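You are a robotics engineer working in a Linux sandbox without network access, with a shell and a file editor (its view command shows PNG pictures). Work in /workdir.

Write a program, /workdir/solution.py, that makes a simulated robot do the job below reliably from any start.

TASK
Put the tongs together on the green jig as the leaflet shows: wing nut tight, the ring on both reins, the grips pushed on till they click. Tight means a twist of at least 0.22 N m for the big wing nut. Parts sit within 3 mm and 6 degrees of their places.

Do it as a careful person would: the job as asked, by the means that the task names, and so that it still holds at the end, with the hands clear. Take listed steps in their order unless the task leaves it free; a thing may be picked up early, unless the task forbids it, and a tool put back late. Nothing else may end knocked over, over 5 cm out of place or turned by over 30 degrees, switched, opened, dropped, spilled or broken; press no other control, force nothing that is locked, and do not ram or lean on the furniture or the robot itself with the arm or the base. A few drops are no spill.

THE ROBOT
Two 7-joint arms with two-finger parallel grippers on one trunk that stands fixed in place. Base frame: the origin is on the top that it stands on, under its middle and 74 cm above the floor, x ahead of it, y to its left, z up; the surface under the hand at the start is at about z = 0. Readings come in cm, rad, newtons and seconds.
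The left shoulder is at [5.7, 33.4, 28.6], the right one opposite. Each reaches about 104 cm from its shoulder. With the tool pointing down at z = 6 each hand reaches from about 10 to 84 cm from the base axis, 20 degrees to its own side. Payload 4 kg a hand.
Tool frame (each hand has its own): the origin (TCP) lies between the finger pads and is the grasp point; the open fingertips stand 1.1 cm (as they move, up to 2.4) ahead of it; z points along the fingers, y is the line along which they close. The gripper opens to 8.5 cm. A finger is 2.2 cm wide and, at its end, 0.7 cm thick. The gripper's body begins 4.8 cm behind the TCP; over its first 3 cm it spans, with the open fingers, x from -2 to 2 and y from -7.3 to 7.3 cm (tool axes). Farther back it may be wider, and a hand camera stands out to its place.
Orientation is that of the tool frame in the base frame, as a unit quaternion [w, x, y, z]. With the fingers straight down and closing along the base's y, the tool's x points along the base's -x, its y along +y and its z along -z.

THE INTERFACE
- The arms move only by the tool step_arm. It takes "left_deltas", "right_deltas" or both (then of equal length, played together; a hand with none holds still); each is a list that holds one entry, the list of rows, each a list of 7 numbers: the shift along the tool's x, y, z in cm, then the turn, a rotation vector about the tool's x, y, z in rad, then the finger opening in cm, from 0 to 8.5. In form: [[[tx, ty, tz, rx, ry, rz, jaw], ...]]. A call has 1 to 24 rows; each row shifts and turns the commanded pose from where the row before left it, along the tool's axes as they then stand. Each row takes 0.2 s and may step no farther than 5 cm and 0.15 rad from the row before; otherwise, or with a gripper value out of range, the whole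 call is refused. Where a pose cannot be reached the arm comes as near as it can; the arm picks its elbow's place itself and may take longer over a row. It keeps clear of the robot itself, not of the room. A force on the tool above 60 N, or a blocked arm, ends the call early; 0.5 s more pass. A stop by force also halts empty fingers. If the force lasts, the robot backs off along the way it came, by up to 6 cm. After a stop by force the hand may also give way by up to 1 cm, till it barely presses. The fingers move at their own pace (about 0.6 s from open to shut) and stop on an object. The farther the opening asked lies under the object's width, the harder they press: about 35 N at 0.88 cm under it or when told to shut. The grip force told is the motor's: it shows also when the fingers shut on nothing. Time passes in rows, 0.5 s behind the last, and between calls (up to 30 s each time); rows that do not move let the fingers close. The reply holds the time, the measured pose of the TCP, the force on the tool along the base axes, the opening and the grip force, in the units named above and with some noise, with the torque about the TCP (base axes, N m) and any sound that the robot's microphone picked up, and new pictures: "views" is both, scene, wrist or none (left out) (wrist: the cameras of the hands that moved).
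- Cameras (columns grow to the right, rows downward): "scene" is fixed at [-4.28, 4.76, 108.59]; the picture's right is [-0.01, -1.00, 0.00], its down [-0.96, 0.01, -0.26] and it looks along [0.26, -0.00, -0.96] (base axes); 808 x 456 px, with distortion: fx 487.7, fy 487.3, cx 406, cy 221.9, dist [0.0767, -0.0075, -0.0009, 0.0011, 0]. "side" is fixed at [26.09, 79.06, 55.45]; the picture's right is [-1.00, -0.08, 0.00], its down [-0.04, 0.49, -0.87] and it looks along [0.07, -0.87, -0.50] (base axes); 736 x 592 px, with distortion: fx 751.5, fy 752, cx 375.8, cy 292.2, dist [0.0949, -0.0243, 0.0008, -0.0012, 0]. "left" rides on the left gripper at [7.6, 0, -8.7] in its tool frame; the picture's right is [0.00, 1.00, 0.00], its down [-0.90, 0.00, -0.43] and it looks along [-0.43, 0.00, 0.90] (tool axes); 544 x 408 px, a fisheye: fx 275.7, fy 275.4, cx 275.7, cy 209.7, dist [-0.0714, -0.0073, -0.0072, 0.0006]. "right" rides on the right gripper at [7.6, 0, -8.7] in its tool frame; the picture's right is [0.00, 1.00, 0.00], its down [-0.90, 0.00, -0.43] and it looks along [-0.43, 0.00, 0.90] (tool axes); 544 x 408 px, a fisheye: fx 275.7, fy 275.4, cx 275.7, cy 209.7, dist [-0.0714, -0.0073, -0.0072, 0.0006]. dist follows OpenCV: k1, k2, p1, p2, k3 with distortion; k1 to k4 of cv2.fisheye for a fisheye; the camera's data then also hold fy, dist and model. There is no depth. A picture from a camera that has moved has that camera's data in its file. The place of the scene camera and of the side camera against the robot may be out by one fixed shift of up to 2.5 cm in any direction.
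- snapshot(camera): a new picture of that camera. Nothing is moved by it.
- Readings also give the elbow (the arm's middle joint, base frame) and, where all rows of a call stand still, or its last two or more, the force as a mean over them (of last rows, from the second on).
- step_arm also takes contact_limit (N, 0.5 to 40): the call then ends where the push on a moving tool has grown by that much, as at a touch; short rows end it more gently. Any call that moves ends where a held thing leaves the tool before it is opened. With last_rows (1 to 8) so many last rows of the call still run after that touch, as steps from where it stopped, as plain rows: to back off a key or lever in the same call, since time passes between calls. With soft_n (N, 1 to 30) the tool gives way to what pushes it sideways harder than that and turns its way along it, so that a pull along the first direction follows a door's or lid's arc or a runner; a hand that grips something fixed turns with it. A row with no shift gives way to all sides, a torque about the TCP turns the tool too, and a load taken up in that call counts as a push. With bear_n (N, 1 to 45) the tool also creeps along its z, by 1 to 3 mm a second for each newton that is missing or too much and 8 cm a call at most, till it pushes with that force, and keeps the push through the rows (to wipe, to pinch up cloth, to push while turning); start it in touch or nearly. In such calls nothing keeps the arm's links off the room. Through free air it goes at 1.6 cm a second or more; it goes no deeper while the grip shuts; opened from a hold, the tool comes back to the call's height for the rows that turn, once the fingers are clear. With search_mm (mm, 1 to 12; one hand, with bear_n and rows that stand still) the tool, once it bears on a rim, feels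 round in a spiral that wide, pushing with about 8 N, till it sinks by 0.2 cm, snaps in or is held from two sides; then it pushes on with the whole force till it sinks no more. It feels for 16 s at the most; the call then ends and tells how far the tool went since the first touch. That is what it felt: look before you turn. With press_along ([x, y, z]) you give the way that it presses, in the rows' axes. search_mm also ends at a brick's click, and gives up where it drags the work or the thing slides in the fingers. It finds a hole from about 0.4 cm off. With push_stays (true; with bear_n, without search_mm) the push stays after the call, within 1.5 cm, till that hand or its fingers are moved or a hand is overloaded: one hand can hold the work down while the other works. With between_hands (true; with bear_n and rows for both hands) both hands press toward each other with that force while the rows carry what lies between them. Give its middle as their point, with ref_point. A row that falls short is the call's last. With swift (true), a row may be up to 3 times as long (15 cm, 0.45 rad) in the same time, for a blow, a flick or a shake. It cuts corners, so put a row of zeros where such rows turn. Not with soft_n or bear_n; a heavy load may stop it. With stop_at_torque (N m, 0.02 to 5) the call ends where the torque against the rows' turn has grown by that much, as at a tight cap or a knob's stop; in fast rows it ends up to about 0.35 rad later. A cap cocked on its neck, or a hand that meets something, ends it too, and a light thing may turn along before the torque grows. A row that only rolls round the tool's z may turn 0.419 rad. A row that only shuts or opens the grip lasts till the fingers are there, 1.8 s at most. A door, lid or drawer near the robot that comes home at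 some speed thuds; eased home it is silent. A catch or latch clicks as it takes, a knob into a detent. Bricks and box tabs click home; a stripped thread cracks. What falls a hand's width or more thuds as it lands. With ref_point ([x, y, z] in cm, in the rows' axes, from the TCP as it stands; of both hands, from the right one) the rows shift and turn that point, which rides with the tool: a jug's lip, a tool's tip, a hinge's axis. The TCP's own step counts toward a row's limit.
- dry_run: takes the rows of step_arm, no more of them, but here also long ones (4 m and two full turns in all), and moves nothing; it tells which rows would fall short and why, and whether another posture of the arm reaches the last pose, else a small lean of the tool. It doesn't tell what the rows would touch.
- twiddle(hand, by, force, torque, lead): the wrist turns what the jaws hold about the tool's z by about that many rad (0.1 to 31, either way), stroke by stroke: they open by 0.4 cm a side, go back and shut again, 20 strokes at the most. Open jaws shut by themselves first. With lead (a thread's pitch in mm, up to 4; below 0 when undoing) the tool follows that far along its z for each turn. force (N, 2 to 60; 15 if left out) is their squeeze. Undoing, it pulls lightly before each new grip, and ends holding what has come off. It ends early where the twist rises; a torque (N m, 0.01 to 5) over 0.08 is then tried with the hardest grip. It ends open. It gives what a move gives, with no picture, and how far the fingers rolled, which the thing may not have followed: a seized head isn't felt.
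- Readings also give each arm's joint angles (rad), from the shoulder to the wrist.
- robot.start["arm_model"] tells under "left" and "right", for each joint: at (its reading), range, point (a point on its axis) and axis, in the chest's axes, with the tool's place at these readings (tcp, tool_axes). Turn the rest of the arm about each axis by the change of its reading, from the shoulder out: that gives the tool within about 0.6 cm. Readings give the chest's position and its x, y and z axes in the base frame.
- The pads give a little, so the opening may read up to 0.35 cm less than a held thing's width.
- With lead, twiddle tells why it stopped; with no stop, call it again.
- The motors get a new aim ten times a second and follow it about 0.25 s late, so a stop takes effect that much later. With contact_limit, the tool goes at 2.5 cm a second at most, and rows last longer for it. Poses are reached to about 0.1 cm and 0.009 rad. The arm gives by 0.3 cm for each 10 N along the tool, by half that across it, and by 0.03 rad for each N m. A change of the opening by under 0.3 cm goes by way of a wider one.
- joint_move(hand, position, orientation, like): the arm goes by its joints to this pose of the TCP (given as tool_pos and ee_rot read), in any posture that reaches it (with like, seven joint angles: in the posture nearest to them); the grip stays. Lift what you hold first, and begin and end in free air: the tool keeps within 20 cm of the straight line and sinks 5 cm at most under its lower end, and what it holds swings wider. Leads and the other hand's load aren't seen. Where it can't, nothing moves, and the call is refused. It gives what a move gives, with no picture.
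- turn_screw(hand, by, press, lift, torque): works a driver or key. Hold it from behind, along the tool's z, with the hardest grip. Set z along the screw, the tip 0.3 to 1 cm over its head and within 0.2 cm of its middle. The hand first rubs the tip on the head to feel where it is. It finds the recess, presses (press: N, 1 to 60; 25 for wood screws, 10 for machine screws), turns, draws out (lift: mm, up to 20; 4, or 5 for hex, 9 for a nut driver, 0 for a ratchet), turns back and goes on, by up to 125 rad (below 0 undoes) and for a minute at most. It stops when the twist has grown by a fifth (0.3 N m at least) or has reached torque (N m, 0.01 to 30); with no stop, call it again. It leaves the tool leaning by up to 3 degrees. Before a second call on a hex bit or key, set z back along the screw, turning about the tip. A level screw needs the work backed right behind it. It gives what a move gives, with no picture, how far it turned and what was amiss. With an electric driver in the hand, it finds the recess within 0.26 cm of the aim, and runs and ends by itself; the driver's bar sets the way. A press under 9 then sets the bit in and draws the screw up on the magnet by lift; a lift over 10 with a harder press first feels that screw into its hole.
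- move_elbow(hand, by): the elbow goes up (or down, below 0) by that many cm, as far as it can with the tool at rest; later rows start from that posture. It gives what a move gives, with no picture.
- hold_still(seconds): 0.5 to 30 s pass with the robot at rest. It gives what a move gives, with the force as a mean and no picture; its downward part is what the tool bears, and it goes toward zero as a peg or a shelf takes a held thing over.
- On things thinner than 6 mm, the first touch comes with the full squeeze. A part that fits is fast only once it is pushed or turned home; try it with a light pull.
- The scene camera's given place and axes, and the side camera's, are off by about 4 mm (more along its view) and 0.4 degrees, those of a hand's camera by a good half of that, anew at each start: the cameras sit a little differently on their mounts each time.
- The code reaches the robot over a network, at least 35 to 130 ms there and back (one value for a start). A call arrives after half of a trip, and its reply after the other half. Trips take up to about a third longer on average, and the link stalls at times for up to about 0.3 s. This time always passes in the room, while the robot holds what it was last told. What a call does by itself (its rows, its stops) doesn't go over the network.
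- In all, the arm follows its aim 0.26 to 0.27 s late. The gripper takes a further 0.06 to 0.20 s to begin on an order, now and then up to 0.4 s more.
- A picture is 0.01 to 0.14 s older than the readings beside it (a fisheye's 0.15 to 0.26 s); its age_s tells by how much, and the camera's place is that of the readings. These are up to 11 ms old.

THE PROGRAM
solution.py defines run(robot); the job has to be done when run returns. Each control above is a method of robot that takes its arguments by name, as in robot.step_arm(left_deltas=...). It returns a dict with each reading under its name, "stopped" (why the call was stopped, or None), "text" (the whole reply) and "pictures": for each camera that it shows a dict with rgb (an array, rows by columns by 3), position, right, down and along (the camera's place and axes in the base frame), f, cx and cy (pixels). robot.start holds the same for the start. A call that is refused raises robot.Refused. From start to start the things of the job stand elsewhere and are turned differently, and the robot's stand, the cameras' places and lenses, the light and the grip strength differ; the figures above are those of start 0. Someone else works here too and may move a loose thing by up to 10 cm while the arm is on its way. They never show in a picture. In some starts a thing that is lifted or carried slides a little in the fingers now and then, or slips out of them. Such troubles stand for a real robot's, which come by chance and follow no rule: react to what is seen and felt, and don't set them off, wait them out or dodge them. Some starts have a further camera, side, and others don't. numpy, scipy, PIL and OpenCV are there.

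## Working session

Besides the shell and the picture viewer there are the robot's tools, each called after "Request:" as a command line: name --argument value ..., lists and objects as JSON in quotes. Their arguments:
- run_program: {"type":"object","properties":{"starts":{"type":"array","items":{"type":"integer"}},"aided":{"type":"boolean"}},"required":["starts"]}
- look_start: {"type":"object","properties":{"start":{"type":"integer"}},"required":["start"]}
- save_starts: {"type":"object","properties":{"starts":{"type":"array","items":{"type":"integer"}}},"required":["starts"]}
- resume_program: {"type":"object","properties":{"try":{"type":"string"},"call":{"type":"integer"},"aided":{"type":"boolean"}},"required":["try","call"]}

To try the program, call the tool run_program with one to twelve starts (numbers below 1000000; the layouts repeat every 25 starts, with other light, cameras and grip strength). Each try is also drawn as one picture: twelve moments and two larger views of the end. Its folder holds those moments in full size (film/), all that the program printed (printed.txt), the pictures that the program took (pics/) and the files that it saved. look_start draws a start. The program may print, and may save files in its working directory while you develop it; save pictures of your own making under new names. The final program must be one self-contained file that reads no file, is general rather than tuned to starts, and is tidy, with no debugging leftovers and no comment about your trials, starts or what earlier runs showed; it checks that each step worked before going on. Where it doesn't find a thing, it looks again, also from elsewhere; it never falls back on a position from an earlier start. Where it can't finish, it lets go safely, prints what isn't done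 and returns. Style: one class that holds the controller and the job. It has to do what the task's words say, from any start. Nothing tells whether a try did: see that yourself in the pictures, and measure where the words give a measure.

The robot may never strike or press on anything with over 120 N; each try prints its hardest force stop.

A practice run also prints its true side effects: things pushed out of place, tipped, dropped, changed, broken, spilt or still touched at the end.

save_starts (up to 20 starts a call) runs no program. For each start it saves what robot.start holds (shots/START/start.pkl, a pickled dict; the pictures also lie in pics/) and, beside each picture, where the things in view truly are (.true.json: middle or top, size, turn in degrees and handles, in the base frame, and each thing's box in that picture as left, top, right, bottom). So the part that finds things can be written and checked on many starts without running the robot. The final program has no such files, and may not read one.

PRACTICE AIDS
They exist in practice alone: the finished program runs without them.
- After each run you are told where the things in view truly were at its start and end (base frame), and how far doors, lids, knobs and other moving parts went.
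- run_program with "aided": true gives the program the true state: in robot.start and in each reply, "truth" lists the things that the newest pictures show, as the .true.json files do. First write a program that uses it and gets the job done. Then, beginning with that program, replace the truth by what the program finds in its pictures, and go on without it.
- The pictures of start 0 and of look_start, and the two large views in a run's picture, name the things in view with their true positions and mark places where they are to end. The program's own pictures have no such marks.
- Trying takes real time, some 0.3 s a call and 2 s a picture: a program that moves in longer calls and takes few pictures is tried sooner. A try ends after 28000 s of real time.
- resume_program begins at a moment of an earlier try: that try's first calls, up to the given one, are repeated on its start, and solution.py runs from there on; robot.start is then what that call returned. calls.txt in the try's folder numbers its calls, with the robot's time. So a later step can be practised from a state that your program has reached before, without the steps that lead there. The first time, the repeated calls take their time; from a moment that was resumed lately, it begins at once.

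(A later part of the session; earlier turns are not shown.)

```bash
cd /workdir; awk '/STEP mount wing nut call 191/,/STEP mount wing nut call 288/' runs/039_start5/log.txt | grep -v -E "spot v|fit v" | cut -c1-215 | sed -n '18,112p'
```

```text
  HOLD v59 wing nut [0.90 1.14 1.63|-88.0 -0.0 147.9] SAME q [0.19] T (array([ 0.3 , -0.55,  1.63]), 93)
   #207 r join  [24.38 12.39 12.47|0.1 0.1 45.2] e [-0.02 -0.01 -0.06] F [ 0.1 -0.1  0.1] Tz 0.02 w 1.47 g24 held [22.94 12.55 10.84|92.1 0.1 77.3] 
   #208 r step18 cont=6 [24.42 12.28 4.03|-0.1 0.1 45.3] e [-0.13 -0.05  0.  ] F [-0.7 -0.7 -0.5] Tz -0.01 w 1.47 g24 held [22.99 12.44 2.40|91.9 0.1 77.4] 
   #209 r step2  [24.42 12.31 4.07|-0.1 0.1 45.3] e [-0.1  -0.05  0.04] F [-0.1 -1.  -0.1] Tz -0.02 w 1.47 g23 held [22.99 12.47 2.44|91.9 0.1 77.4] 
  HOLD v60 wing nut [0.90 1.14 1.63|-88.0 -0.0 147.9] SAME q [0.19] T (array([ 0.3 , -0.59,  1.67]), 93)
   #210 r step1  [24.42 12.31 4.07|-0.1 0.1 45.3] e [-0.1  -0.05  0.04] F [-0.8  0.5  0.3] Tz 0.01 w 1.47 g24 held [22.99 12.47 2.44|91.9 0.1 77.4] 
   #211 r step11 cont=3 [24.41 12.42 2.53|-0.1 0.1 45.3] e [ 0.01 -0.04  0.5 ] F [ 0.2 -0.6  0. ] Tz 0.0 w 1.47 g24 held [22.98 12.58 0.90|91.9 0.1 77.4] the force on the tool changed by as much as was asked; the co
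   #212 r step2  [24.41 12.42 2.52|-0.1 0.1 45.3] e [ 0.    0.   -0.01] F [-0.2  0.5 -0.5] Tz 0.02 w 3.96 g0  
   #213 r step7  [24.28 12.49 12.28|-0.0 0.1 45.2] e [ 0.07  0.13 -0.11] F [-0.6 -0.5 -1. ] Tz 0.02 w 3.96 g0  
   #214 r join  [23.58 12.45 12.36|0.1 -0.0 90.4] e [ 0.01 -0.02 -0.02] F [-0.3 -0.4  0.9] Tz 0.0 w 3.96 g0  
   #215 r step2  [23.59 12.45 12.34|0.1 -0.0 90.3] e [ 0.01 -0.03 -0.04] F [-0.6 -0.6  0.2] Tz 0.03 w 8.45 g0  
   #216 r join  [24.49 11.78 18.38|-0.2 0.0 -179.7] e [-0.02  0.02 -0.  ] F [-0.3  0.3 -0.5] Tz 0.01 w 8.45 g0  
   #217 r join  [24.48 11.78 12.34|-0.2 0.0 -179.7] e [-0.02  0.03 -0.04] F [1.  0.7 0.5] Tz -0.01 w 8.45 g0  
   #218 r step2  [24.48 11.79 12.38|-0.2 0.0 -179.7] e [-0.01  0.03 -0.  ] F [-0.4 -0.4 -0.2] Tz 0.04 w 8.45 g0  
 PICK wing nut right cost 7.1 open 6.1 out [-0. -0.]  grasp [0.00 2.06 1.11|0.0 89.0 90.0] goal [28.93 12.59 0.43|28.6 0.0 -89.8]
   #219 r join  [25.86 11.21 12.61|0.0 -29.9 152.8] e [ 0.07 -0.02 -0.  ] F [0.1 0.5 0.4] Tz -0.02 w 8.45 g0  
   #220 r step15 cont=6 [25.80 11.21 5.36|0.0 -29.9 152.8] e [ 0.07  0.04 -0.01] F [ 0.7  0.3 -0.2] Tz -0.01 w 6.08 g0  
   #221 r step2  [25.80 11.23 5.40|0.0 -29.9 152.8] e [0.09 0.04 0.03] F [-0.5  0.5 -0.2] Tz 0.01 w 6.08 g0  
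   #222 r step1  [26.03 11.23 5.31|-0.0 -30.0 153.8] e [ 0.11 -0.09 -0.06] F [ 0.  -0.2 -0.9] Tz -0.01 w 6.08 g0  
   #223 r step9 cont=5 [25.92 11.18 2.40|-0.0 -30.0 153.8] e [ 0.06  0.02 -0.1 ] F [ 0.3  0.5 -0.5] Tz -0.01 w 6.08 g0  
   #224 r step2  [25.93 11.17 2.44|-0.0 -30.0 153.8] e [ 0.05  0.01 -0.06] F [ 0.  -0.5  1.5] Tz 0.0 w 4.69 g24  
   #225 r step4  [25.93 11.20 4.05|0.0 -29.9 153.8] e [0.08 0.01 0.05] F [-0.4  0.1  0.3] Tz 0.0 w 4.69 g24 held [24.19 12.06 2.84|118.9 0.0 63.8] 
   #226 r step6  [25.95 11.19 12.77|-0.1 -30.0 153.9] e [ 0.07 -0.01  0.16] F [-0.1 -0.2 -0.6] Tz -0.02 w 4.69 g24 held [24.21 12.05 11.57|119.0 -0.1 63.9] 
   #227 r step2  [25.95 11.15 12.72|0.0 -29.9 153.8] e [ 0.03 -0.01  0.11] F [-0.2 -0.7 -0.8] Tz 0.0 w 4.69 g24 held [24.21 12.01 11.51|118.9 0.0 63.8] 
  HOLD v64 wing nut [-1.08 -0.00 2.01|-91.0 0.0 -90.0] SAME q [0.48 0.46 0.45 0.44 0.44 0.44 0.43 0.45 0.44] T (array([-0.08, -0.03,  2.15]), 117)
   #228 r join  [25.95 11.15 12.72|0.0 -29.9 153.8] e [-1.43  4.2  -5.64] F [-0.2 -0.7 -0.8] Tz 0.0 w 4.69 g24 held [24.21 12.01 11.51|118.9 0.0 63.8] 
SETBACK Refused('it found no way there; nothing moved')
   #229 r join  [25.85 11.12 12.60|0.0 -29.9 153.8] e [-0.02  0.06 -0.01] F [-0.1 -0.5  0.1] Tz -0.02 w 4.69 g24 held [24.11 11.98 11.39|118.9 0.0 63.8] 
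   #231 r step2  [25.93 11.20 11.93|-0.0 -30.0 153.8] e [ 0.    0.   -0.01] F [0.  0.5 0.3] Tz 0.01 w 5.25 g0  
   #231 r step18 cont=6 [25.93 11.20 11.93|-0.0 -30.0 153.8] e [ 0.06 -0.02  7.99] F [0.  0.5 0.3] Tz 0.01 w 5.25 g0  
SETBACK in recover RuntimeError('the wing nut has left the fingers')
   #232 r step1  [25.86 11.15 12.54|-0.0 -30.0 153.8] e [-0.05  0.07 -0.07] F [-0.2  0.3  1. ] Tz 0.0 w 5.25 g0  
STEP mount wing nut call 232 t 798 real 990 cpu 197
   #233 r join  [24.68 11.84 15.47|0.3 0.1 90.0] e [ 0.01 -0.02  0.02] F [ 0.8  0.2 -0.3] Tz -0.02 w 5.25 g0  
   #234 r step2  [24.67 11.84 15.47|-0.2 -0.1 90.0] e [ 0.01 -0.01  0.02] F [-1.2 -0.5  0.9] Tz -0.02 w 8.46 g0  
   #235 r join  [34.01 -3.37 30.00|0.1 0.3 -89.8] e [ 0.02 -0.03  0.  ] F [ 0.1 -0.3  0.2] Tz 0.0 w 8.46 g0  
   #236 r join  [24.83 17.34 12.43|-0.2 -0.2 -179.7] e [-0.    0.02  0.05] F [ 0.6  0.  -1.4] Tz 0.0 w 8.46 g0  
   #237 r step2  [24.83 17.35 12.45|-0.2 -0.2 -179.6] e [0.01 0.02 0.07] F [ 0.1 -0.5 -0.2] Tz 0.01 w 8.46 g0  
 PICK wing nut right cost 3.0 open 6.1 out [-0. -0.]  grasp [0.00 1.59 1.39|180.0 -73.0 90.0] goal [28.93 12.59 0.90|92.0 -0.0 -91.3]
   #238 r join  [24.07 17.36 12.59|-0.2 -15.0 178.7] e [-0.   -0.03  0.  ] F [-0.4 -1.2  0.6] Tz 0.0 w 8.46 g0  
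   #239 r step16 cont=6 [24.09 17.36 5.09|-0.2 -15.0 178.7] e [-0.   -0.05  0.02] F [-0.3 -0.1 -0.1] Tz 0.01 w 6.08 g0  
   #240 r step2  [24.09 17.35 5.11|-0.2 -15.0 178.7] e [-0.01 -0.05  0.04] F [-0.6 -0.5  0. ] Tz 0.01 w 6.08 g0  
   #241 r step1  [24.28 17.35 5.09|-0.2 -15.0 175.4] e [ 0.02 -0.11  0.02] F [-1.1 -0.2  0.8] Tz 0.01 w 6.08 g0  
   #242 r step8 cont=5 [24.14 17.43 2.59|-0.2 -15.0 175.6] e [0.1  0.03 0.15] F [-0.3 -0.1 -0.4] Tz 0.0 w 6.08 g0  
   #243 r step2  [24.14 17.43 2.57|-0.2 -15.0 175.6] e [0.1  0.03 0.13] F [-0.7 -0.7  0.9] Tz 0.0 w 4.66 g24  
   #244 r step3  [24.31 17.29 3.99|-0.2 -15.0 175.6] e [-0.04 -0.14  0.05] F [ 0.9 -0.6 -0.4] Tz 0.01 w 4.66 g24 held [25.79 17.18 2.32|92.0 0.2 -94.5] 
   #245 r step6  [24.06 17.31 12.71|-0.2 -15.0 175.6] e [-0.02  0.11  0.12] F [ 0.3 -0.4 -0.9] Tz 0.03 w 4.66 g24 held [25.54 17.20 11.04|92.0 0.2 -94.5] 
   #246 r step2  [24.07 17.30 12.66|-0.2 -15.0 175.6] e [-0.03  0.1   0.07] F [-0.3 -0.1  0.2] Tz 0.02 w 4.66 g24 held [25.55 17.19 10.99|92.0 0.2 -94.5] 
  HOLD v68 wing nut [1.87 -0.00 1.23|-73.0 0.0 90.0] SAME q [ 0.3   0.25  0.25  0.26  0.18  0.24  0.05  0.24  0.23 -0.1 ] T (array([0.7 , 0.01, 1.64]), 98)
   #247 r join  [27.47 12.63 12.55|0.1 -14.9 178.8] e [ 0.   -0.02 -0.04] F [-0.7  0.2  0.4] Tz -0.01 w 4.66 g24 held [28.96 12.59 10.88|92.1 -0.1 -91.2] 
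   #248 r step18 cont=6 [27.39 12.76 3.92|0.1 -14.9 178.8] e [ 0.13  0.06 -0.15] F [ 0.3 -0.3  0. ] Tz 0.01 w 4.66 g24 held [28.88 12.72 2.25|92.1 -0.1 -91.2] 
   #249 r step2  [27.43 12.78 3.96|0.1 -14.9 178.8] e [ 0.15  0.02 -0.11] F [0.  0.2 0.1] Tz 0.02 w 4.66 g24 held [28.92 12.74 2.29|92.1 -0.1 -91.2] 
  HOLD v69 wing nut [1.84 -0.08 1.23|-66.7 0.5 87.3] CHANGED [-0.08 0.01 0.03|6.3 2.8 -0.4] q [0.39 0.39 0.38 0.41 0.41 0.42 0.16 0.14 0.42 0.26] T (array([ 0.74, -0.02,  1.62]), 98)
   #250 r step2  [27.68 12.68 4.20|0.7 -21.3 175.7] e [ 0.06 -0.02 -0.02] F [-0.5  0.   0. ] Tz -0.03 w 4.66 g24 held [28.95 12.65 2.38|92.0 -0.1 -91.3] 
   #251 r step10 cont=3 [27.69 12.71 2.50|0.7 -21.3 175.9] e [ 0.09 -0.03  0.28] F [-0.7  0.5  0.4] Tz 0.02 w 4.66 g23 held [28.96 12.68 0.68|92.0 -0.0 -91.2] the force on the tool changed by as much as was asked; t
   #252 r step2  [27.69 12.71 2.49|0.7 -21.3 175.9] e [ 0.    0.   -0.01] F [ 0.7 -1.2 -0.9] Tz -0.01 w 6.16 g0  
   #253 r step7  [27.59 12.65 12.76|0.6 -21.3 175.7] e [-0.06  0.1   0.14] F [-0.4  0.3  0.1] Tz 0.0 w 6.16 g0  
   #254 r join  [28.37 12.71 12.38|0.0 0.1 90.2] e [ 0.01 -0.01 -0.  ] F [ 0.  -0.1 -0.1] Tz -0.01 w 6.16 g0  
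   #255 r step2  [28.36 12.69 12.37|-0.0 0.1 90.1] e [-0.01 -0.   -0.01] F [ 0.  -0.7  0.6] Tz -0.01 w 8.53 g0  
   #256 r join  [28.21 12.79 12.36|-0.2 0.0 -179.7] e [ 0.04 -0.01 -0.02] F [ 0.5 -0.3  0.1] Tz -0.02 w 8.53 g0  
   #257 r step2  [28.21 12.78 12.36|-0.2 0.0 -179.7] e [ 0.03 -0.01 -0.02] F [-1.  -0.2  0.7] Tz -0.02 w 8.53 g0  
 PICK wing nut right cost 4.7 open 6.1 out [-0. -0.]  grasp [0.00 1.60 1.70|-0.0 -77.0 -90.0] goal [28.93 12.59 0.43|28.6 0.0 -89.8]
   #258 r join  [27.06 12.69 12.59|0.1 15.0 179.0] e [0.02 0.03 0.  ] F [-1.   0.1 -0.7] Tz -0.04 w 8.53 g0  
   #259 r step16 cont=6 [27.10 12.66 5.07|0.1 15.2 179.0] e [-0.01 -0.01  0.  ] F [-0.4  0.7  0.1] Tz -0.01 w 6.13 g0  
   #260 r step2  [27.09 12.67 5.12|0.1 15.0 179.0] e [-0.   -0.    0.05] F [-0.3  1.  -0.3] Tz 0.03 w 6.13 g0  
   #261 r step1  [27.21 12.69 5.08|0.1 15.0 179.0] e [-0.04 -0.01  0.01] F [ 0.  -0.1  0.3] Tz -0.04 w 6.13 g0  
   #262 r step8 cont=5 [27.18 12.71 2.44|0.1 15.2 179.0] e [-0.02  0.02 -0.  ] F [0.5 0.3 0.4] Tz -0.02 w 6.13 g0  
   #263 r step2  [27.17 12.73 2.46|0.0 15.1 179.0] e [0.   0.03 0.02] F [ 0.4  0.  -0.2] Tz 0.02 w 4.69 g24  
   #264 r step4  [27.01 12.73 3.89|0.1 15.0 179.0] e [ 0.    0.19 -0.05] F [ 0.3  0.2 -0.4] Tz -0.01 w 4.69 g23 held [28.80 12.69 2.33|92.0 -0.1 -91.1] 
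   #265 r step6  [27.31 12.63 12.68|0.1 15.0 178.9] e [-0.1  -0.11  0.09] F [-0.1 -0.4 -1.1] Tz 0.0 w 4.69 g24 held [29.10 12.59 11.12|92.0 -0.1 -91.1] 
   #266 r step2  [27.29 12.63 12.60|0.1 15.2 179.0] e [-0.1  -0.09  0.01] F [-0.4  0.3  0. ] Tz -0.01 w 4.69 g24 held [29.08 12.59 11.05|92.2 -0.1 -91.1] 
  HOLD v73 wing nut [1.32 0.00 1.97|-103.0 -0.0 90.0] SAME q [0.57 0.51 0.52 0.52 0.46 0.45 0.5  0.47 0.17 0.17 0.46 0.46 0.47] T (array([0.17, 0.02, 1.81]), 98)
   #267 r join  [29.60 12.58 18.73|-0.1 -48.4 -179.6] e [-0.01 -0.07  0.01] F [ 0.5 -0.3 -0.3] Tz 0.0 w 4.69 g24 held [29.00 12.58 16.44|28.6 0.1 -89.7] 
   #268 r join  [29.59 12.54 12.75|-0.3 -48.3 -179.4] e [-0.05 -0.06  0.03] F [-0.2  0.5 -0.4] Tz 0.04 w 4.69 g24 held [29.00 12.55 10.46|28.7 0.2 -89.6] 
   #269 r step17 cont=6 [29.53 12.58 4.11|-0.3 -48.3 -179.4] e [-0.01 -0.   -0.11] F [-0.4 -0.2  0.2] Tz -0.02 w 4.69 g24 held [28.94 12.59 1.82|28.7 0.2 -89.6] 
   #270 r step2  [29.52 12.57 4.16|-0.3 -48.3 -179.5] e [-0.02  0.01 -0.06] F [-0.5  0.3 -1.3] Tz -0.02 w 4.69 g23 held [28.93 12.58 1.87|28.7 0.2 -89.7] 
  HOLD v74 wing nut [1.29 0.04 1.95|-103.0 0.0 90.0] CHANGED [0.04 0.02 0.03|-0.0 0.0 0.0] q [ 0.54  0.54  0.5   0.02  0.02  0.49  0.35 -0.01 -0.08  0.51  0.12 -0.11 -0.09  0.49  0.5  -0.25] T (array([ 0.08, -0.02, 
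   #271 r step1  [29.52 12.57 4.15|-0.3 -48.3 -179.5] e [-0.06  0.01 -0.04] F [0.4 0.5 0.3] Tz -0.01 w 4.69 g24 held [28.93 12.54 1.89|28.7 0.2 -89.7] 
   #272 r step10 cont=3 [29.49 12.62 2.70|-0.3 -48.3 -179.4] e [-0.01  0.04  0.51] F [-0.6 -0.2  0.6] Tz -0.01 w 4.69 g24 held [28.90 12.59 0.44|28.7 0.2 -89.6] the force on the tool changed by as much as was asked;
   #273 r step2  [29.48 12.62 2.69|-0.3 -48.3 -179.4] e [ 0.    0.01 -0.01] F [0.  0.2 0.7] Tz -0.02 w 6.15 g0  
   #274 r step7  [29.61 12.45 12.50|-0.4 -48.2 -179.4] e [-0.17 -0.12  0.09] F [-0.5 -0.3 -0.2] Tz 0.03 w 6.15 g0  
   #275 r join  [28.69 12.60 18.37|0.2 0.1 89.8] e [ 0.02 -0.08 -0.01] F [0.  0.  0.3] Tz 0.0 w 6.15 g0  
   #276 r join  [28.57 12.61 12.38|0.1 0.1 89.8] e [ 0.03  0.04 -0.  ] F [-0.2  0.1  0.2] Tz -0.02 w 6.15 g0  
   #277 r step2  [28.64 12.61 12.39|0.1 0.1 90.2] e [ 0.03 -0.03  0.01] F [-0.7  0.  -0.1] Tz 0.01 w 8.51 g0  
   #278 r join  [29.07 12.81 12.37|-0.2 0.0 -179.5] e [ 0.    0.03 -0.01] F [ 0.2 -0.5  0.9] Tz -0.02 w 8.51 g0  
   #279 r step2  [29.07 12.80 12.36|-0.2 0.0 -179.5] e [-0.01  0.03 -0.02] F [ 0.7 -0.1  0. ] Tz -0.04 w 8.51 g0  
 PICK wing nut right cost 1.2 open 3.2 out [ 0. -0.]  grasp [0.00 0.00 2.54|0.0 -0.0 180.0] goal [0.00 0.00 7.20|0.0 0.0 180.0]
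   #280 r join  [29.11 12.65 12.38|0.1 0.1 -89.8] e [ 0.07  0.02 -0.  ] F [ 0.1 -0.4  0.6] Tz -0.03 w 8.51 g0  
   #281 r step14 cont=6 [29.08 12.45 5.66|0.1 0.1 -89.8] e [-0.13  0.05  0.01] F [-0.2  0.4  0.3] Tz 0.0 w 3.21 g0  
   #282 r step2  [29.08 12.47 5.71|0.0 0.1 -89.8] e [-0.11  0.05  0.06] F [0.4 0.1 0.8] Tz 0.03 w 3.21 g0  
   #283 r step1  [29.06 12.55 5.69|0.1 0.1 -89.8] e [-0.14  0.04  0.04] F [-0.4 -0.7 -0.5] Tz -0.02 w 3.21 g0  
   #284 r step9 cont=5 [29.00 12.58 2.47|0.1 0.1 -89.8] e [-0.11  0.1  -0.07] F [ 0.3 -0.7 -0.8] Tz 0.0 w 3.21 g0  
   #285 r step2  [29.00 12.58 2.45|0.1 0.1 -89.8] e [-0.11  0.1  -0.09] F [ 0.1 -1.3 -0.5] Tz 0.02 w 1.82 g24  
   #287 r step2  [29.10 12.72 4.04|0.1 0.1 -89.8] e [ 0.03 -0.    0.  ] F [-0.1 -0.7 -0.4] Tz 0.0 w 2.53 g0  
   #287 r step4  [29.10 12.72 4.04|0.1 0.1 -89.8] e [ 0.03 -0.    0.  ] F [-0.1 -0.7 -0.4] Tz 0.0 w 2.53 g0  
```

```bash
cd /workdir; ls; ls dev src; wc -l src/*.py; cat dev/build.sh
```

```text
__pycache__
dev
pics
runs
shots
solution.py
src
start0
dev:
base.py
base2.py
build.sh
cam.py
debug.py
drops.py
ds.pkl
ds.py
feat.py
holds.py
hovers.py
jig1.par
kin.py
kin2.py
layouts.pkl
layouts.py
m2.py
m3.py
m4.py
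m5.py
m6.py
m_jig.py
meas.py
mont.py
nominal.py
off.py
scene.py
sub.py

src:
a_head.py
a_tables.py
b_arm.py
c_see.py
d_plan.py
e_job.py
order
  370 src/a_head.py
   98 src/a_tables.py
  196 src/b_arm.py
  290 src/c_see.py
  139 src/d_plan.py
  261 src/e_job.py
 1354 total
#!/bin/bash
# build.sh [final] | [RUN CALL [experiment.py]] | [- - experiment.py]
cd /workdir/src; cat $(cat order) > ../solution.py
if [ "$1" != final ]; then
  echo; echo "_RESUME = '$1', '$2'" >> ../solution.py; cat ../dev/debug.py >> ../solution.py; [ -n "$3" ] && cat "$3" >> ../solution.py
fi
python3 -m py_compile ../solution.py && wc -l ../solution.py
```

```bash
cd /workdir; cat src/a_head.py src/a_tables.py
```

```text
"""Put the tongs together on the green jig.

Lengths are in cm, angles in rad, forces in N. Poses are 4 x 4 matrices. The jig's frame has its origin
on the table under the bolt's pocket and its x axis along the reins.
"""
from functools import lru_cache
from itertools import chain, islice, product
from operator import attrgetter
from types import SimpleNamespace as Record

import cv2
import numpy as np
from numpy.linalg import inv, norm
from scipy.ndimage import distance_transform_edt
from scipy.optimize import least_squares
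from scipy.spatial import ConvexHull
from scipy.spatial.transform import Rotation

PI = np.pi
DEGREE = PI / 180
UP = np.array([0.0, 0.0, 1.0])
FLIP = np.diag([-1.0, 1.0, -1.0, 1.0])

# Mean and spread of log(red / green), log(green / blue) and log(brightness), relative to the table.
COLOURS = {
    "table": ((0.0, 0.0, -0.1), (0.035, 0.06, 0.3)),
    "green": ((-0.58, -0.1, -0.45), (0.12, 0.08, 0.42)),
    "brown": ((0.13, 0.05, -0.5), (0.045, 0.08, 0.3)),
    "orange": ((0.29, 0.26, -0.35), (0.08, 0.13, 0.35)),
    "brass": ((0.08, 0.58, -0.3), (0.07, 0.24, 0.45)),
    "steel": ((-0.13, -0.27, -0.1), (0.05, 0.09, 0.4)),
    "black": ((-0.11, -0.26, -0.95), (0.07, 0.11, 0.33)),
    "paper": ((-0.14, -0.23, 0.4), (0.03, 0.05, 0.22)),
}


# ---------------------------------------------------------------------------------------------- geometry

def pose(position=(0, 0, 0), turn=(0, 0, 0)):
    """A pose from a position and a rotation vector."""
    matrix = np.eye(4)
    matrix[:3, :3] = cv2.Rodrigues(np.array(turn, float))[0]
    matrix[:3, 3] = position
    return matrix


def level(position, yaw=0.0):
    return pose(position, yaw * UP)


def raised(frame, height):
    return pose(height * UP) @ frame


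def moved(frame, points):
    return points @ frame[:3, :3].T + frame[:3, 3]


def turn_of(frame):
    return Rotation.from_matrix(frame[:3, :3]).as_rotvec()


def apart(first, second):
    """The distance and the angle between two poses."""
    return norm(first[:3, 3] - second[:3, 3]), norm(turn_of(inv(first) @ second))


def box(x0, x1, y0, y1, z0, z1):
    return np.array(list(product((x0, x1), (y0, y1), (z0, z1))), float)


def lathe(profile, at=(0, 0), sides=20):
    """Corners of an upright turned body; the profile lists heights and radii (across the flats)."""
    angles = (np.arange(sides) + 0.5) * 2 * PI / sides
    unit = np.c_[np.cos(angles), np.sin(angles)] / np.cos(PI / sides)
    return np.array([[*(at + radius * way), height] for height, radius in profile for way in unit])


def rod(*sections, sides=8):
    """Corners of a bar that runs along x through sections (x, y, z, radius)."""
    return np.vstack([lathe([(x, radius)], (y, z), sides)[:, [2, 0, 1]] for x, y, z, radius in sections])


def extruded(section, half, axis):
    return np.vstack([np.insert(np.array(section, float), axis, side, axis=1) for side in (-half, half)])


def shape(pieces, spacing=0.3, yaws=(0, 2 * PI), cell=0.25):
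    """A thing made of convex pieces (corners, colour), with points along its edges.

    A piece of colour "any" is traced by its edges alone; one without a colour only takes up room.
    The thing is looked for on a grid of this cell size, within this range of yaws.
    """
    solids, edges, colours = [], [], []
    for corners, colour in pieces:
        hull = ConvexHull(corners)
        low, high = corners.min(0), corners.max(0)
        planes = np.vstack([hull.equations, np.c_[np.eye(3), -high], np.c_[-np.eye(3), low]])
        solids.append(Record(planes=np.unique(planes.round(5), axis=0), colour=colour,
                             centre=(low + high) / 2, radius=norm(high - low) / 2))
        for face, corner in product(range(len(hull.simplices)), range(3)):
            other = hull.neighbors[face, corner]
            normals = hull.equations[[face, other], :3]
            if other > face and normals[0] @ normals[1] < 0.9995:
                a, b = corners[np.delete(hull.simplices[face], corner)]
                count = int(norm(b - a) / spacing) + 1
                edges += [[a + (b - a) * (k + 0.5) / count, (b - a) / count, *normals] for k in range(count)]
                colours += [colour or ""] * count
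    edges = np.array(edges)
    return Record(solids=solids, points=edges[:, 0], steps=edges[:, 1], normals=edges[:, 2:],
                  colours=np.array(colours), radius=norm(edges[:, 0], axis=1).max(),
                  low=edges[:, 0].min(0), high=edges[:, 0].max(0), yaws=yaws, cell=cell)


def fingertip(opening):
    """How far the fingertips stand ahead of the TCP."""
    return 1.1 + 0.92 * (np.sqrt(5.715 ** 2 - (opening / 2 - 0.49) ** 2) - 4.3)


@lru_cache(None)
def hand_shape(opening):
    gap, end = opening / 2, fingertip(opening)
    pad = [(gap, end), (gap + 0.7, end), (gap + 1.0, end - 0.8), (gap + 1.0, end - 3.8), (gap, end - 3.8)]
    swing = 0.6 - np.arcsin((gap - 0.49) / 5.715)
    y, z = 3.06 + 3.17 * np.cos(swing), -8.35 + 3.17 * np.sin(swing)
    links = [(gap + 0.1, end - 4.1), (gap + 0.8, end - 3.7), (gap + 2.8, end - 4.4), (gap + 3.1, end - 5.2),
             (y + 0.7, z + 0.3), (y + 0.5, z - 0.6), (3.0, -9.2), (0.6, -8.0)]
    pieces = [extruded(section, half, 0) * (1, side, 1)
              for section, half in ((pad, 1.1), (links, 1.95)) for side in (-1, 1)]
    pieces += [box(-2, 2, -3.6, 3.6, -9, -4.9), lathe([(-6.2, 2.0), (-8.0, 3.8), (-11.0, 4.5), (-31.0, 4.6)], sides=8),
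               box(4, 9.8, -1.7, 1.7, -12.5, -7.4), box(-7, -3, -2, 2, -14, -8.5), box(3, 8.4, -4.7, 4.7, -16, -12.5)]
    return shape([(corners, None) for corners in pieces], spacing=0.5)


def tong_half(side):
    rein = [(1.3, -0.55, -0.55, 0.45), (2.7, -1.1, -0.38, 0.56), (4.9, -1.73, 0, 0.55), (8.3, -2.32, 0, 0.5),
            (19.75, -2.32, 0, 0.44)]
    pieces = [(lathe([(-0.97, 1.65), (-0.13, 1.65)]), "steel"), (lathe([(-0.97, 0.55), (-0.13, 0.55)]), "any"),
              (box(-7.45, -2.2, 0.21, 1.0, -0.97, 0.97), "steel"), (box(-2.4, -1, 0.21, 1.0, -0.97, -0.13), None),
              (rod((19.7, -2.32, 0, 0.33), (23.3, -2.32, 0, 0.31), (23.8, -2.32, 0, 0.15)), "steel")]
    pieces += [(rod(a, b), "steel") for a, b in zip(rein, rein[1:])]
    return shape([(corners * (1, side, side), colour) for corners, colour in pieces], cell=0.35)


def washer(radius, colour):
    return shape([(lathe([(0, radius), (0.23, radius)]), colour), (lathe([(0, 0.54), (0.23, 0.54)]), "any")],
                 yaws=(0, 0))


SHANK = lathe([(0.68, 0.49), (4.15, 0.49), (4.3, 0.38)], sides=16)
WING = extruded([(0.7, 0.25), (1.1, 0.2), (1.75, 0.75), (2.3, 1.5), (2.25, 1.9), (1.9, 2.15), (1.55, 2.0),
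                 (0.7, 0.85)], 0.17, 1)
RING = extruded([(y * a, z * b) for y, z in ((3.25, 0.45), (3.1, 0.8), (2.75, 0.95))
                 for a, b in product((-1, 1), repeat=2)], 0.7, 0)
GRIP = shape([(rod((-3.05, 0, 0, 0.88), (-2.4, 0, 0, 1.1), (3.75, 0, 0, 1.1), (4.25, 0, 0, 0.8)), "orange"),
              (rod((-4.25, 0, 0, 0.9), (-3.05, 0, 0, 0.9), sides=16), "brass")])
SHAPES = {
    "leaflet": shape([(extruded([(-9.65, 0), (-9.4, 0), (5.5, 26.35), (5.25, 26.5)], 21, 0), "paper"),
                      (extruded([(-9.0, 0), (9.65, 0), (5.3, 25.4)], 21, 0), None)],
                     spacing=1.0, yaws=(-0.75 * PI, -0.25 * PI), cell=0.6),
    "jig": shape([(box(-4.95, 15.97, -4.95, 4.95, 0, 0.65), "green"), (box(-2, 2, -2, 2, 0.65, 3.36), "green"),
                  (box(-2, 2, -2, 2, 3.36, 3.85), "steel"), (box(-0.97, 0.97, -0.97, 0.97, 3.8, 3.86), "any"),
                  (box(12.55, 14.5, -3.66, 3.66, 0.65, 4.48), "green")]
                 + [(box(12.55, 14.5, y - 0.4, y + 0.4, 4.4, 5.6), None) for y in (-3.2, -1.4, 1.4, 3.2)]
                 + [(lathe([(0.65, 0.58), (1.15, 0.58)], at, 6), "any") for at in product((-3.7, 10), (-3.82, 3.82))],
                 spacing=0.4, cell=0.5),
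    "rest": shape([(box(-12.5, 12.5, -6, 6, 0, 0.6), None)]
                  + [(box(x - 0.8, x + 0.8, -6, 6, 0.6, top), None) for x, top in ((-11.4, 1.6), (4.1, 2.1), (11.4, 2.1))],
                  spacing=0.5),
    "peg board": shape([(box(-5.5, 5.5, -2.5, 2.5, 0, 0.8), "brown")]
                       + [(lathe([(0.8, 0.7), (2.2, 0.7)], (x, 0), 8), None) for x in (-3, 3)], yaws=(0, PI)),
    "bolt": shape([(box(-0.85, 0.85, -0.85, 0.85, 0, 0.68), "black"), (SHANK, "steel")], spacing=0.2, yaws=(0, PI / 2)),
    "shank": shape([(SHANK.clip((-1, -1, 0.9)), "steel")], spacing=0.2),
    "lower half": tong_half(1),
    "upper half": tong_half(-1),
    "brass washer": washer(1.3, "brass"),
    "steel washer": washer(1.17, "steel"),
    "wing nut": shape([(lathe([(0, 0.9), (1.0, 0.86)]), "steel"), (lathe([(0.9, 0.5), (1.01, 0.5)]), "any"),
                       (WING, "steel"), (WING * (-1, 1, 1), "steel")], spacing=0.2, yaws=(0, PI)),
    "ring": shape([(RING, "black"), (box(-0.7, 0.7, -2.92, 2.92, -0.62, 0.62), "any")], yaws=(0, PI)),
    "first grip": GRIP,
    "second grip": GRIP,
}
TRUNK = shape([(corners, None) for corners in (
    lathe([(0, 4.7), (6.3, 4.7), (9, 3)], sides=12), box(-10, 7.2, -2.4, 2.4, 8.7, 10.4),
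    np.vstack([box(-1, 3, -2, 2, 9, 10), box(-22, -18, -2, 2, 69, 70)]))], spacing=0.8)


def gap_between(first, first_pose, second, second_pose, enough):
    """The distance between two things, up to `enough`; below zero where they overlap."""
    gap = enough
    for a, b, relative in ((first, second, inv(second_pose) @ first_pose),
                           (second, first, inv(first_pose) @ second_pose)):
        points = moved(relative, a.points)
        points = points[((points > b.low - gap) & (points < b.high + gap)).all(1)]
        for solid in b.solids if len(points) else ():
            near = points[((points - solid.centre) ** 2).sum(1) < (solid.radius + gap) ** 2]
            if len(near):
                gap = min(gap, (near @ solid.planes[:, :3].T + solid.planes[:, 3]).max(1).min())
    return gap


def clearance(thing, frame, others):
    """The least distance from a thing to others (shape, pose, margin), less their margins."""
    return min(gap_between(thing, frame, other, place, margin + 3) - margin for other, place, margin in others)


def lowest(thing, frame):
    return (thing.points @ frame[2, :3]).min() + frame[2, 3]


def on_table(thing, frame):
    return raised(frame, -lowest(thing, frame))


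def laid_down(thing, frame, topples):
    """The nearest pose in which a thing rests on the table, upright or toppled to either side in one of these ways."""
    tops = [UP] + [lying[2, :3] * (side, side, 1) for lying in topples for side in (1, -1)]
    top = max((frame[:3, :3] @ top for top in tops), key=lambda top: top[2])
    axis, middle = np.cross(top, UP) + 1e-9 * frame[:3, 0], pose(moved(frame, (thing.low + thing.high) / 2))
    turn = pose(turn=axis / norm(axis) * np.arccos(np.clip(top[2], -1, 1)))
    return on_table(thing, middle @ turn @ inv(middle) @ frame)


def way_up(out, height, step):
    """Shifts, a step apart, on the way that goes sideways by the shift `out` and then up."""
    count = int(norm(out[:3, 3]) / step + 0.9)
    return ([pose(out[:3, 3] * (k + 1) / count) for k in range(count)]
            + [raised(out, rise) for rise in np.arange(step, height + 0.01, step)])


def overhang(tool):
    """A cost for a hand that reaches out over the side of the worktop, where there may be a wall."""
    sideways = moved(tool, hand_shape(8.5).points)[:, 1]
    return max(WORKTOP[0, 1] - sideways.min(), sideways.max() - WORKTOP[1, 1], 0) / 2


def hidden(points, eye, things):
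    """Which points are hidden from the eye by things (shape, pose, margin)."""
    result = np.zeros(len(points), bool)
    for thing, frame, margin in things:
        local, lens = moved(inv(frame), points), moved(inv(frame), eye)
        ways = lens - local
        lengths = (ways ** 2).sum(1)
        for solid in thing.solids:
            normals, offsets = solid.planes[:, :3], solid.planes[:, 3] - margin
            if (normals @ lens + offsets).max() < 0:
                continue
            offset = local - solid.centre
            along = np.clip(-(offset * ways).sum(1) / lengths, 0, 1)
            near = ((offset + along[:, None] * ways) ** 2).sum(1) < (solid.radius + 2 * abs(margin)) ** 2
            near = np.flatnonzero(near & ~result)
            slope = ways[near] @ normals.T + 1e-9
            cross = -(local[near] @ normals.T + offsets) / slope
            result[near] = (np.where(slope < 0, cross, 0).max(1, initial=0)
                            < np.where(slope > 0, cross, 1).min(1, initial=1))
    return result


def plan_view(thing, frame, count=110):
    """Points (position, colour, weight) that a thing covers from above, and points just beside it."""
    cell, size = thing.cell / 2, int(thing.radius / thing.cell) * 2 + 14
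    grid = np.stack(np.meshgrid(*[np.arange(-size, size + 1) * cell] * 2), -1)
    top, bottom = np.full(grid.shape[:2], -99.0), np.full(grid.shape[:2], 99.0)
    colours = np.full(grid.shape[:2], "", "U8")
    for solid in (solid for solid in thing.solids if solid.colour):
        normals = solid.planes[:, :3] @ frame[:3, :3].T + 1e-7 * UP
        heights = -(grid @ normals[:, :2].T + solid.planes[:, 3]) / normals[:, 2]
        high, low = heights[..., normals[:, 2] > 0].min(-1), heights[..., normals[:, 2] < 0].max(-1)
        over = (low < high) & (high > top - 1e-3)
        top[over], colours[over] = high[over], solid.colour
        bottom = np.where(low < high, np.minimum(bottom, low), bottom)
    away, nearest = distance_transform_edt(top == -99, return_indices=True)
    samples, random = [], np.random.default_rng(0)
    areas = {colour: np.sum(colours == colour) for colour in COLOURS if colour in colours}
    for colour, area in areas.items():
        share = np.sqrt(area) / np.sqrt(list(areas.values())).sum()
        beside = (away >= 4) & (away <= 7) & (colours[tuple(nearest)] == colour)
        for region, heights, sign in ((colours == colour, top, 1), (beside, ((top + bottom) / 2)[tuple(nearest)], -1)):
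            region &= heights < 10
            spots = random.permutation(np.c_[grid[region], heights[region]])[:int(count * share) + 1]
            samples += [(spot, colour, sign * share / len(spots)) for spot in spots]
    return samples


# ---------------------------------------------------------------------------------------------- pictures

def project(view, points, camera=None):
    """Pixel positions of points; those out of the lens's field land far outside the picture."""
    local = moved(inv(view.camera if camera is None else camera), points)
    x, y, z = local[..., 0], local[..., 1], local[..., 2]
    off_axis = np.hypot(x, y) + 1e-9
    angle = np.arctan2(off_axis, z)
    if view.fisheye:
        scale = angle * np.polyval([*view.lens[::-1], 1], angle ** 2) / off_axis
        x, y = x * scale, y * scale
    else:
        k1, k2, p1, p2, k3 = view.lens
        x, y = x / np.maximum(z, 0.1), y / np.maximum(z, 0.1)
        square = x * x + y * y
        scale = np.polyval([k3, k2, k1, 1], square)
        x, y = (x * scale + 2 * p1 * x * y + p2 * (square + 2 * x * x),
                y * scale + p1 * (square + 2 * y * y) + 2 * p2 * x * y)
    return np.where(angle[..., None] < 1.1, np.stack([x, y], -1) * view.focal + view.centre, -999.0)


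def in_picture(view, pixels):
    inside = ((pixels > 4) & (pixels < np.array(view.rgb.shape[1::-1]) - 5)).all(-1)
    return inside & (norm(pixels - view.centre, axis=-1) < (255 if view.fisheye else np.inf))


def lookup(image, pixels):
    return cv2.remap(image, pixels.astype(np.float32), None, cv2.INTER_LINEAR)


def colour_shares(rgb, table):
    """For each colour, how likely each pixel is to show it, given the colour of the table."""
    logs = np.log(cv2.GaussianBlur(rgb, (0, 0), 0.6) + 4) - np.log(table + 4)
    tones = np.dstack([logs[..., 0] - logs[..., 1], logs[..., 1] - logs[..., 2], logs.mean(2)])
    odds = {colour: ((1 + (((tones - mean) / spread) ** 2).sum(2) / 8) ** -5.5 / np.prod(spread)).astype(np.float32)
            for colour, (mean, spread) in COLOURS.items()}
    odds["table"] *= 3
    total = sum(odds.values())
    shares = {colour: value / total for colour, value in odds.items()}
    shares["steel"], shares["paper"] = (shares["steel"] + shares["paper"] + 0.5 * shares["black"],
                                        shares["paper"] + 0.5 * shares["steel"])
    return shares


def trace(view, thing, frame, others, reach):
    """Match the visible edges of a thing with edges in the picture, up to `reach` pixels away."""
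    eye = view.camera[:3, 3]
    facing = np.einsum("ijk,ik->ij", thing.normals, moved(inv(frame), eye) - thing.points) > 0
    sharp = (thing.normals[:, 0] * thing.normals[:, 1]).sum(1) < 0.5
    outline = facing[:, 0] != facing[:, 1]
    index = np.flatnonzero((outline | (facing.all(1) & sharp)) & (thing.colours != ""))
    points = moved(frame, thing.points[index])
    seen = in_picture(view, project(view, points)) & ~hidden(points, eye, [(thing, frame, -0.04), *others])
    expected, index = len(index), index[seen]
    if len(index) < 8:
        return None
    local = thing.points[index]
    pixels, ahead, out = (project(view, moved(frame, local + step))
                          for step in (0, thing.steps[index], 0.05 * thing.normals[index].sum(1)))
    length = norm(ahead - pixels, axis=1) + 1e-9
    across = (ahead - pixels)[:, ::-1] * (1, -1) / length[:, None]
    across *= np.where(((out - pixels) * across).sum(1) < 0, -1, 1)[:, None]
    offsets = np.arange(-reach - 2, reach + 2.1, 0.5)
    lines = pixels[:, None] + offsets[:, None] * across[:, None]
    tones, share = lookup(view.tones, lines), np.zeros(lines.shape[:2])
    for colour in set(thing.colours[index]) & set(COLOURS):
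        chosen = thing.colours[index] == colour
        share[chosen] = lookup(view.shares[colour], lines[chosen])
    slope = 0.4 * norm(tones[:, 4:] - tones[:, :-4], axis=2) / (tones[..., 0].mean(1, keepdims=True) + 20)
    before, strength, after = slope[:, 1:-3], slope[:, 2:-2], slope[:, 3:-1]
    contrast = (share[:, :-8] + share[:, 1:-7] - share[:, 7:-1] - share[:, 8:]) / 2
    peaks = strength * (strength >= np.maximum(before, after))
    merit = np.sqrt(peaks) * (0.6 + np.maximum(contrast, -0.3)) * np.exp(-0.5 * (offsets[4:-4] / reach) ** 2)
    best = np.arange(len(index)), merit.argmax(1)
    bend = np.maximum(2 * strength[best] - before[best] - after[best], 1e-6)
    shift = offsets[4:-4][best[1]] + np.clip(0.25 * (after[best] - before[best]) / bend, -0.25, 0.25)
    weight, tolerance = np.minimum(length / 3, 1), max(0.06 * view.focal[0] / norm(eye - frame[:3, 3]), 1)
    match = np.sqrt(np.clip((peaks[best] - 0.03) / 0.1, 0, 1)) * np.exp(-0.5 * (shift / tolerance) ** 2)
    rim = weight * outline[index] * np.isin(thing.colours[index], list(COLOURS))
    sides = -np.sign(offsets) * (np.abs(np.abs(offsets) - 2.5) < 0.6) / 3
    return Record(points=local, pixels=pixels + shift[:, None] * across, across=across, seen=len(index) / expected,
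                  weight=np.sqrt(weight) * np.clip((peaks[best] - 0.04) / 0.16, 0, 1),
                  support=np.average(match, weights=weight), contrast=rim @ share @ sides / (rim.sum() + 1e-9))


def holds(point, angles, width, depth, cost=0.0, mounts=True, sink=0.0):
    """Ways to grip a part at a point, closing along these angles, the fingertips `depth` past the point.

    A hold that `mounts` is good enough to put the part in its seat; the others only serve to move it.
    The fingers `sink` so much farther unless they touch what the part lies on.
    """
    return [Record(point=np.array(point), across=np.array([np.cos(angle), np.sin(angle), 0]), width=width, depth=depth,
                   opening=round(width + margin, 1), cost=cost + extra, mounts=mounts, sink=sink, rough=False)
            for angle in np.multiply(angles, DEGREE) for margin, extra in ((1.5, 0), (0.8, 0.7))]


def rough_holds(thing, frame):
    """Ways to close the fingers round a piece of a lying part from any side, where it may turn as they shut."""
    ways = []
    for angle, end, spare in product(np.arange(0, PI, 15 * DEGREE), (0, -1, 1), (0, 0.8)):
        heading = inv(frame) @ level((0, 0, 0), angle)
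        cloud = moved(inv(heading), thing.points)
        length, bottom = np.ptp(cloud[:, 1]), cloud[:, 2].min() + spare
        middle = cloud[:, 1].min() + length / 2 + end * min(length / 2 - 0.3, 2.5)
        piece = cloud[(np.abs(cloud[:, 1] - middle) < 1.3) & (cloud[:, 2] >= bottom)]
        if len(piece) and np.ptp(piece[:, 0]) < 7.6 and np.ptp(piece[:, 2]) > 0.6 * spare:
            (left, _, _), (right, _, top) = piece.min(0), piece.max(0)
            ways.append(Record(point=moved(heading, np.array([(left + right) / 2, middle, (bottom + top) / 2])),
                               across=heading[:3, 0], width=0.3, depth=(top - bottom) / 2, rough=True, mounts=False,
                               opening=round(right - left + 0.8, 1), cost=3 + abs(end) + spare, sink=0.0))
    return ways


def part(seat, entry, ways, rests=0.0, holder=None, topples=(), yaws=1, force=4.0, feel=False, short=0.5, drop=0.0):
    """A part: its seat in the jig's frame, the way back from there to where it enters, and its holds.

    It lies ready at the height `rests`, on its `holder`; `topples` are the turns, in degrees, that it may lie in
    after a fall. It fits at so many `yaws`, is pushed till it meets `force`, may have to `feel` for its hole,
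    may seem to end up to `short` of its seat, and may be let go `drop` above it.
    """
    return Record(seat=np.array(seat, float), entry=np.array(entry, float), holds=ways, rests=rests, holder=holder,
                  topples=[pose(turn=np.multiply(turn, DEGREE)) for turn in topples], yaws=yaws, force=force,
                  feel=feel, short=short, drop=drop)


def rein_holds(side):
    return (holds((4.3, 1.56 * side, 0), [90 + 16 * side], 1.16, 0.9)
            + holds((6.6, 2.03 * side, 0), [90 + 10 * side], 1.1, 0.9, 0.8)
            + holds((9.5, 2.32 * side, 0), [90], 1.0, 0.35, 2.5)
            + holds((0, 0, 0.55 * side), [60, 90, 120], 3.3, 0.4, 2.0, mounts=False)
            + holds((-3.4, -0.6 * side, 0), [90], 0.8, 0.8, 3.0, mounts=False)
            + holds((12.5, 2.32 * side, 0), [90], 0.95, 0.6, 3.5, mounts=False))


AROUND = range(0, 180, 30)
NUT_HOLDS = (holds((0, 0, 0.6), [90], 1.75, 0.45) + holds((0, 0, 1.6), [0], 4.6, 0.8, 1.0, mounts=False)
             + [hold for end in (-1.8, 1.8) for hold in holds((end, 0, 1.6), [90], 0.34, 0.6, 1.5, mounts=False)])
RING_HOLDS = (holds((0, 0, 0), [90], 6.6, 0.65) + holds((0, 0, 0), [90], 6.6, 0.15, 1.5)
              + [hold for end in (0, -2, 2) for hold in holds((0, end, 0.6), [0], 1.4, 0.7, abs(end) / 2, False)])
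GRIP_HOLDS = [hold for along in (0, -1.2, 1.6) for depth in (0.75, 0.25)
              for hold in holds((along, 0, 0), [90], 2.2, depth, 0.5 * abs(along) + 2 * (0.75 - depth))]
WASHER = dict(rests=2.2, holder="peg board", topples=[(0, 0, 0)], yaws=12, force=3, feel=True, drop=1.2)
HALF = dict(rests=2.58, topples=[(0, 0, 0), (180, 0, 0)], feel=True)
PARTS = {
    "bolt": part((0, 0, 3.38), (0, 0, 1.8), holds((0, 0, 2.4), AROUND, 0.96, 1.0),
                 topples=[(0, 96, 0)], yaws=4, feel=True, short=0.24),
    "lower half": part((0, 0, 5.08), (0, 0, 4.8), rein_holds(-1), **HALF),
    "brass washer": part((0, 0, 4.95), (0, 0, 3.9), holds((0, 0, 0.12), AROUND, 2.6, 0.02, sink=0.4), **WASHER),
    "upper half": part((0, 0, 5.08), (0, 0, 3.8), rein_holds(1), **HALF),
    "steel washer": part((0, 0, 6.05), (0, 0, 2.8), holds((0, 0, 0.12), AROUND, 2.34, 0.02, sink=0.4), **WASHER),
    "wing nut": part((0, 0, 7.2), (0, 0, 1.7), NUT_HOLDS, topples=[(92, 0, 0), (119, 0, 0)], yaws=12, force=3),
    "ring": part((17.1, 0, 5.05), (8.6, 0, 0), RING_HOLDS, rests=0.97, topples=[(0, 90, 0)], yaws=2, force=8),
    "first grip": part((24.08, 2.32, 5.08), (5, 0, 0), GRIP_HOLDS, rests=1.1, force=14),
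    "second grip": part((24.08, -2.32, 5.08), (5, 0, 0), GRIP_HOLDS, rests=1.1, force=14),
}
ON_REST = {"lower half": pose((-6.4, -2.2, 2.58)), "upper half": pose((-6.4, 2.2, 2.58))}
NUT_DOWN = 6.3
NUT_TORQUE = 0.45
NUT_STROKES = 9
NUDGES = [(0, 0), (0, 0), (0.15, 0), (-0.15, 0), (0, 0.15), (0, -0.15), (0.2, 0.2), (-0.2, -0.2)]

WORKTOP = np.array([(2.0, -70.0), (76.0, 57.0)])
CAMERA_PLACE = np.array([7.6, 0, -8.65])
SAFE_HEIGHT = 10.0
TILTS = np.array([0, -15, 15, -30, 30, -45, 45, -60, 60]) * DEGREE

# How well a thing's edges and colours must match a picture.
PLAUSIBLE, LIKELY, CERTAIN = 0.44, 0.56, 0.69
UNSEEN = Record(pose=np.eye(4), quality=0.0, seen=0.0)
quality = attrgetter("quality")

# Expected spreads of a pose: shifts along, and turns about, the axes x, y and z.
FIXED = (0, 0, 0, 0, 0, 0)
ON_TABLE = (1.0, 1.0, 0, 0, 0, 0.3)
ANYHOW = (1.0, 1.0, 0.3, 0.1, 0.1, 0.3)
TUMBLED = (1.0, 1.0, 1.0, 0.3, 0.3, 0.3)
IN_SEAT = (0.3, 0.3, 0.1, 0.03, 0.03, 0.05)
SLID = (0, 0.02, 0.3, 0, 0, 0)
SWUNG = (0, 0.02, 0.3, 0.005, 0.08, 0.02)
HAND_MOUNT = (0.3, 0.3, 0.3, 0.006, 0.006, 0.006)
SCENE_MOUNT = (1.5, 1.5, 1.5, 0.004, 0.004, 0.004)
```

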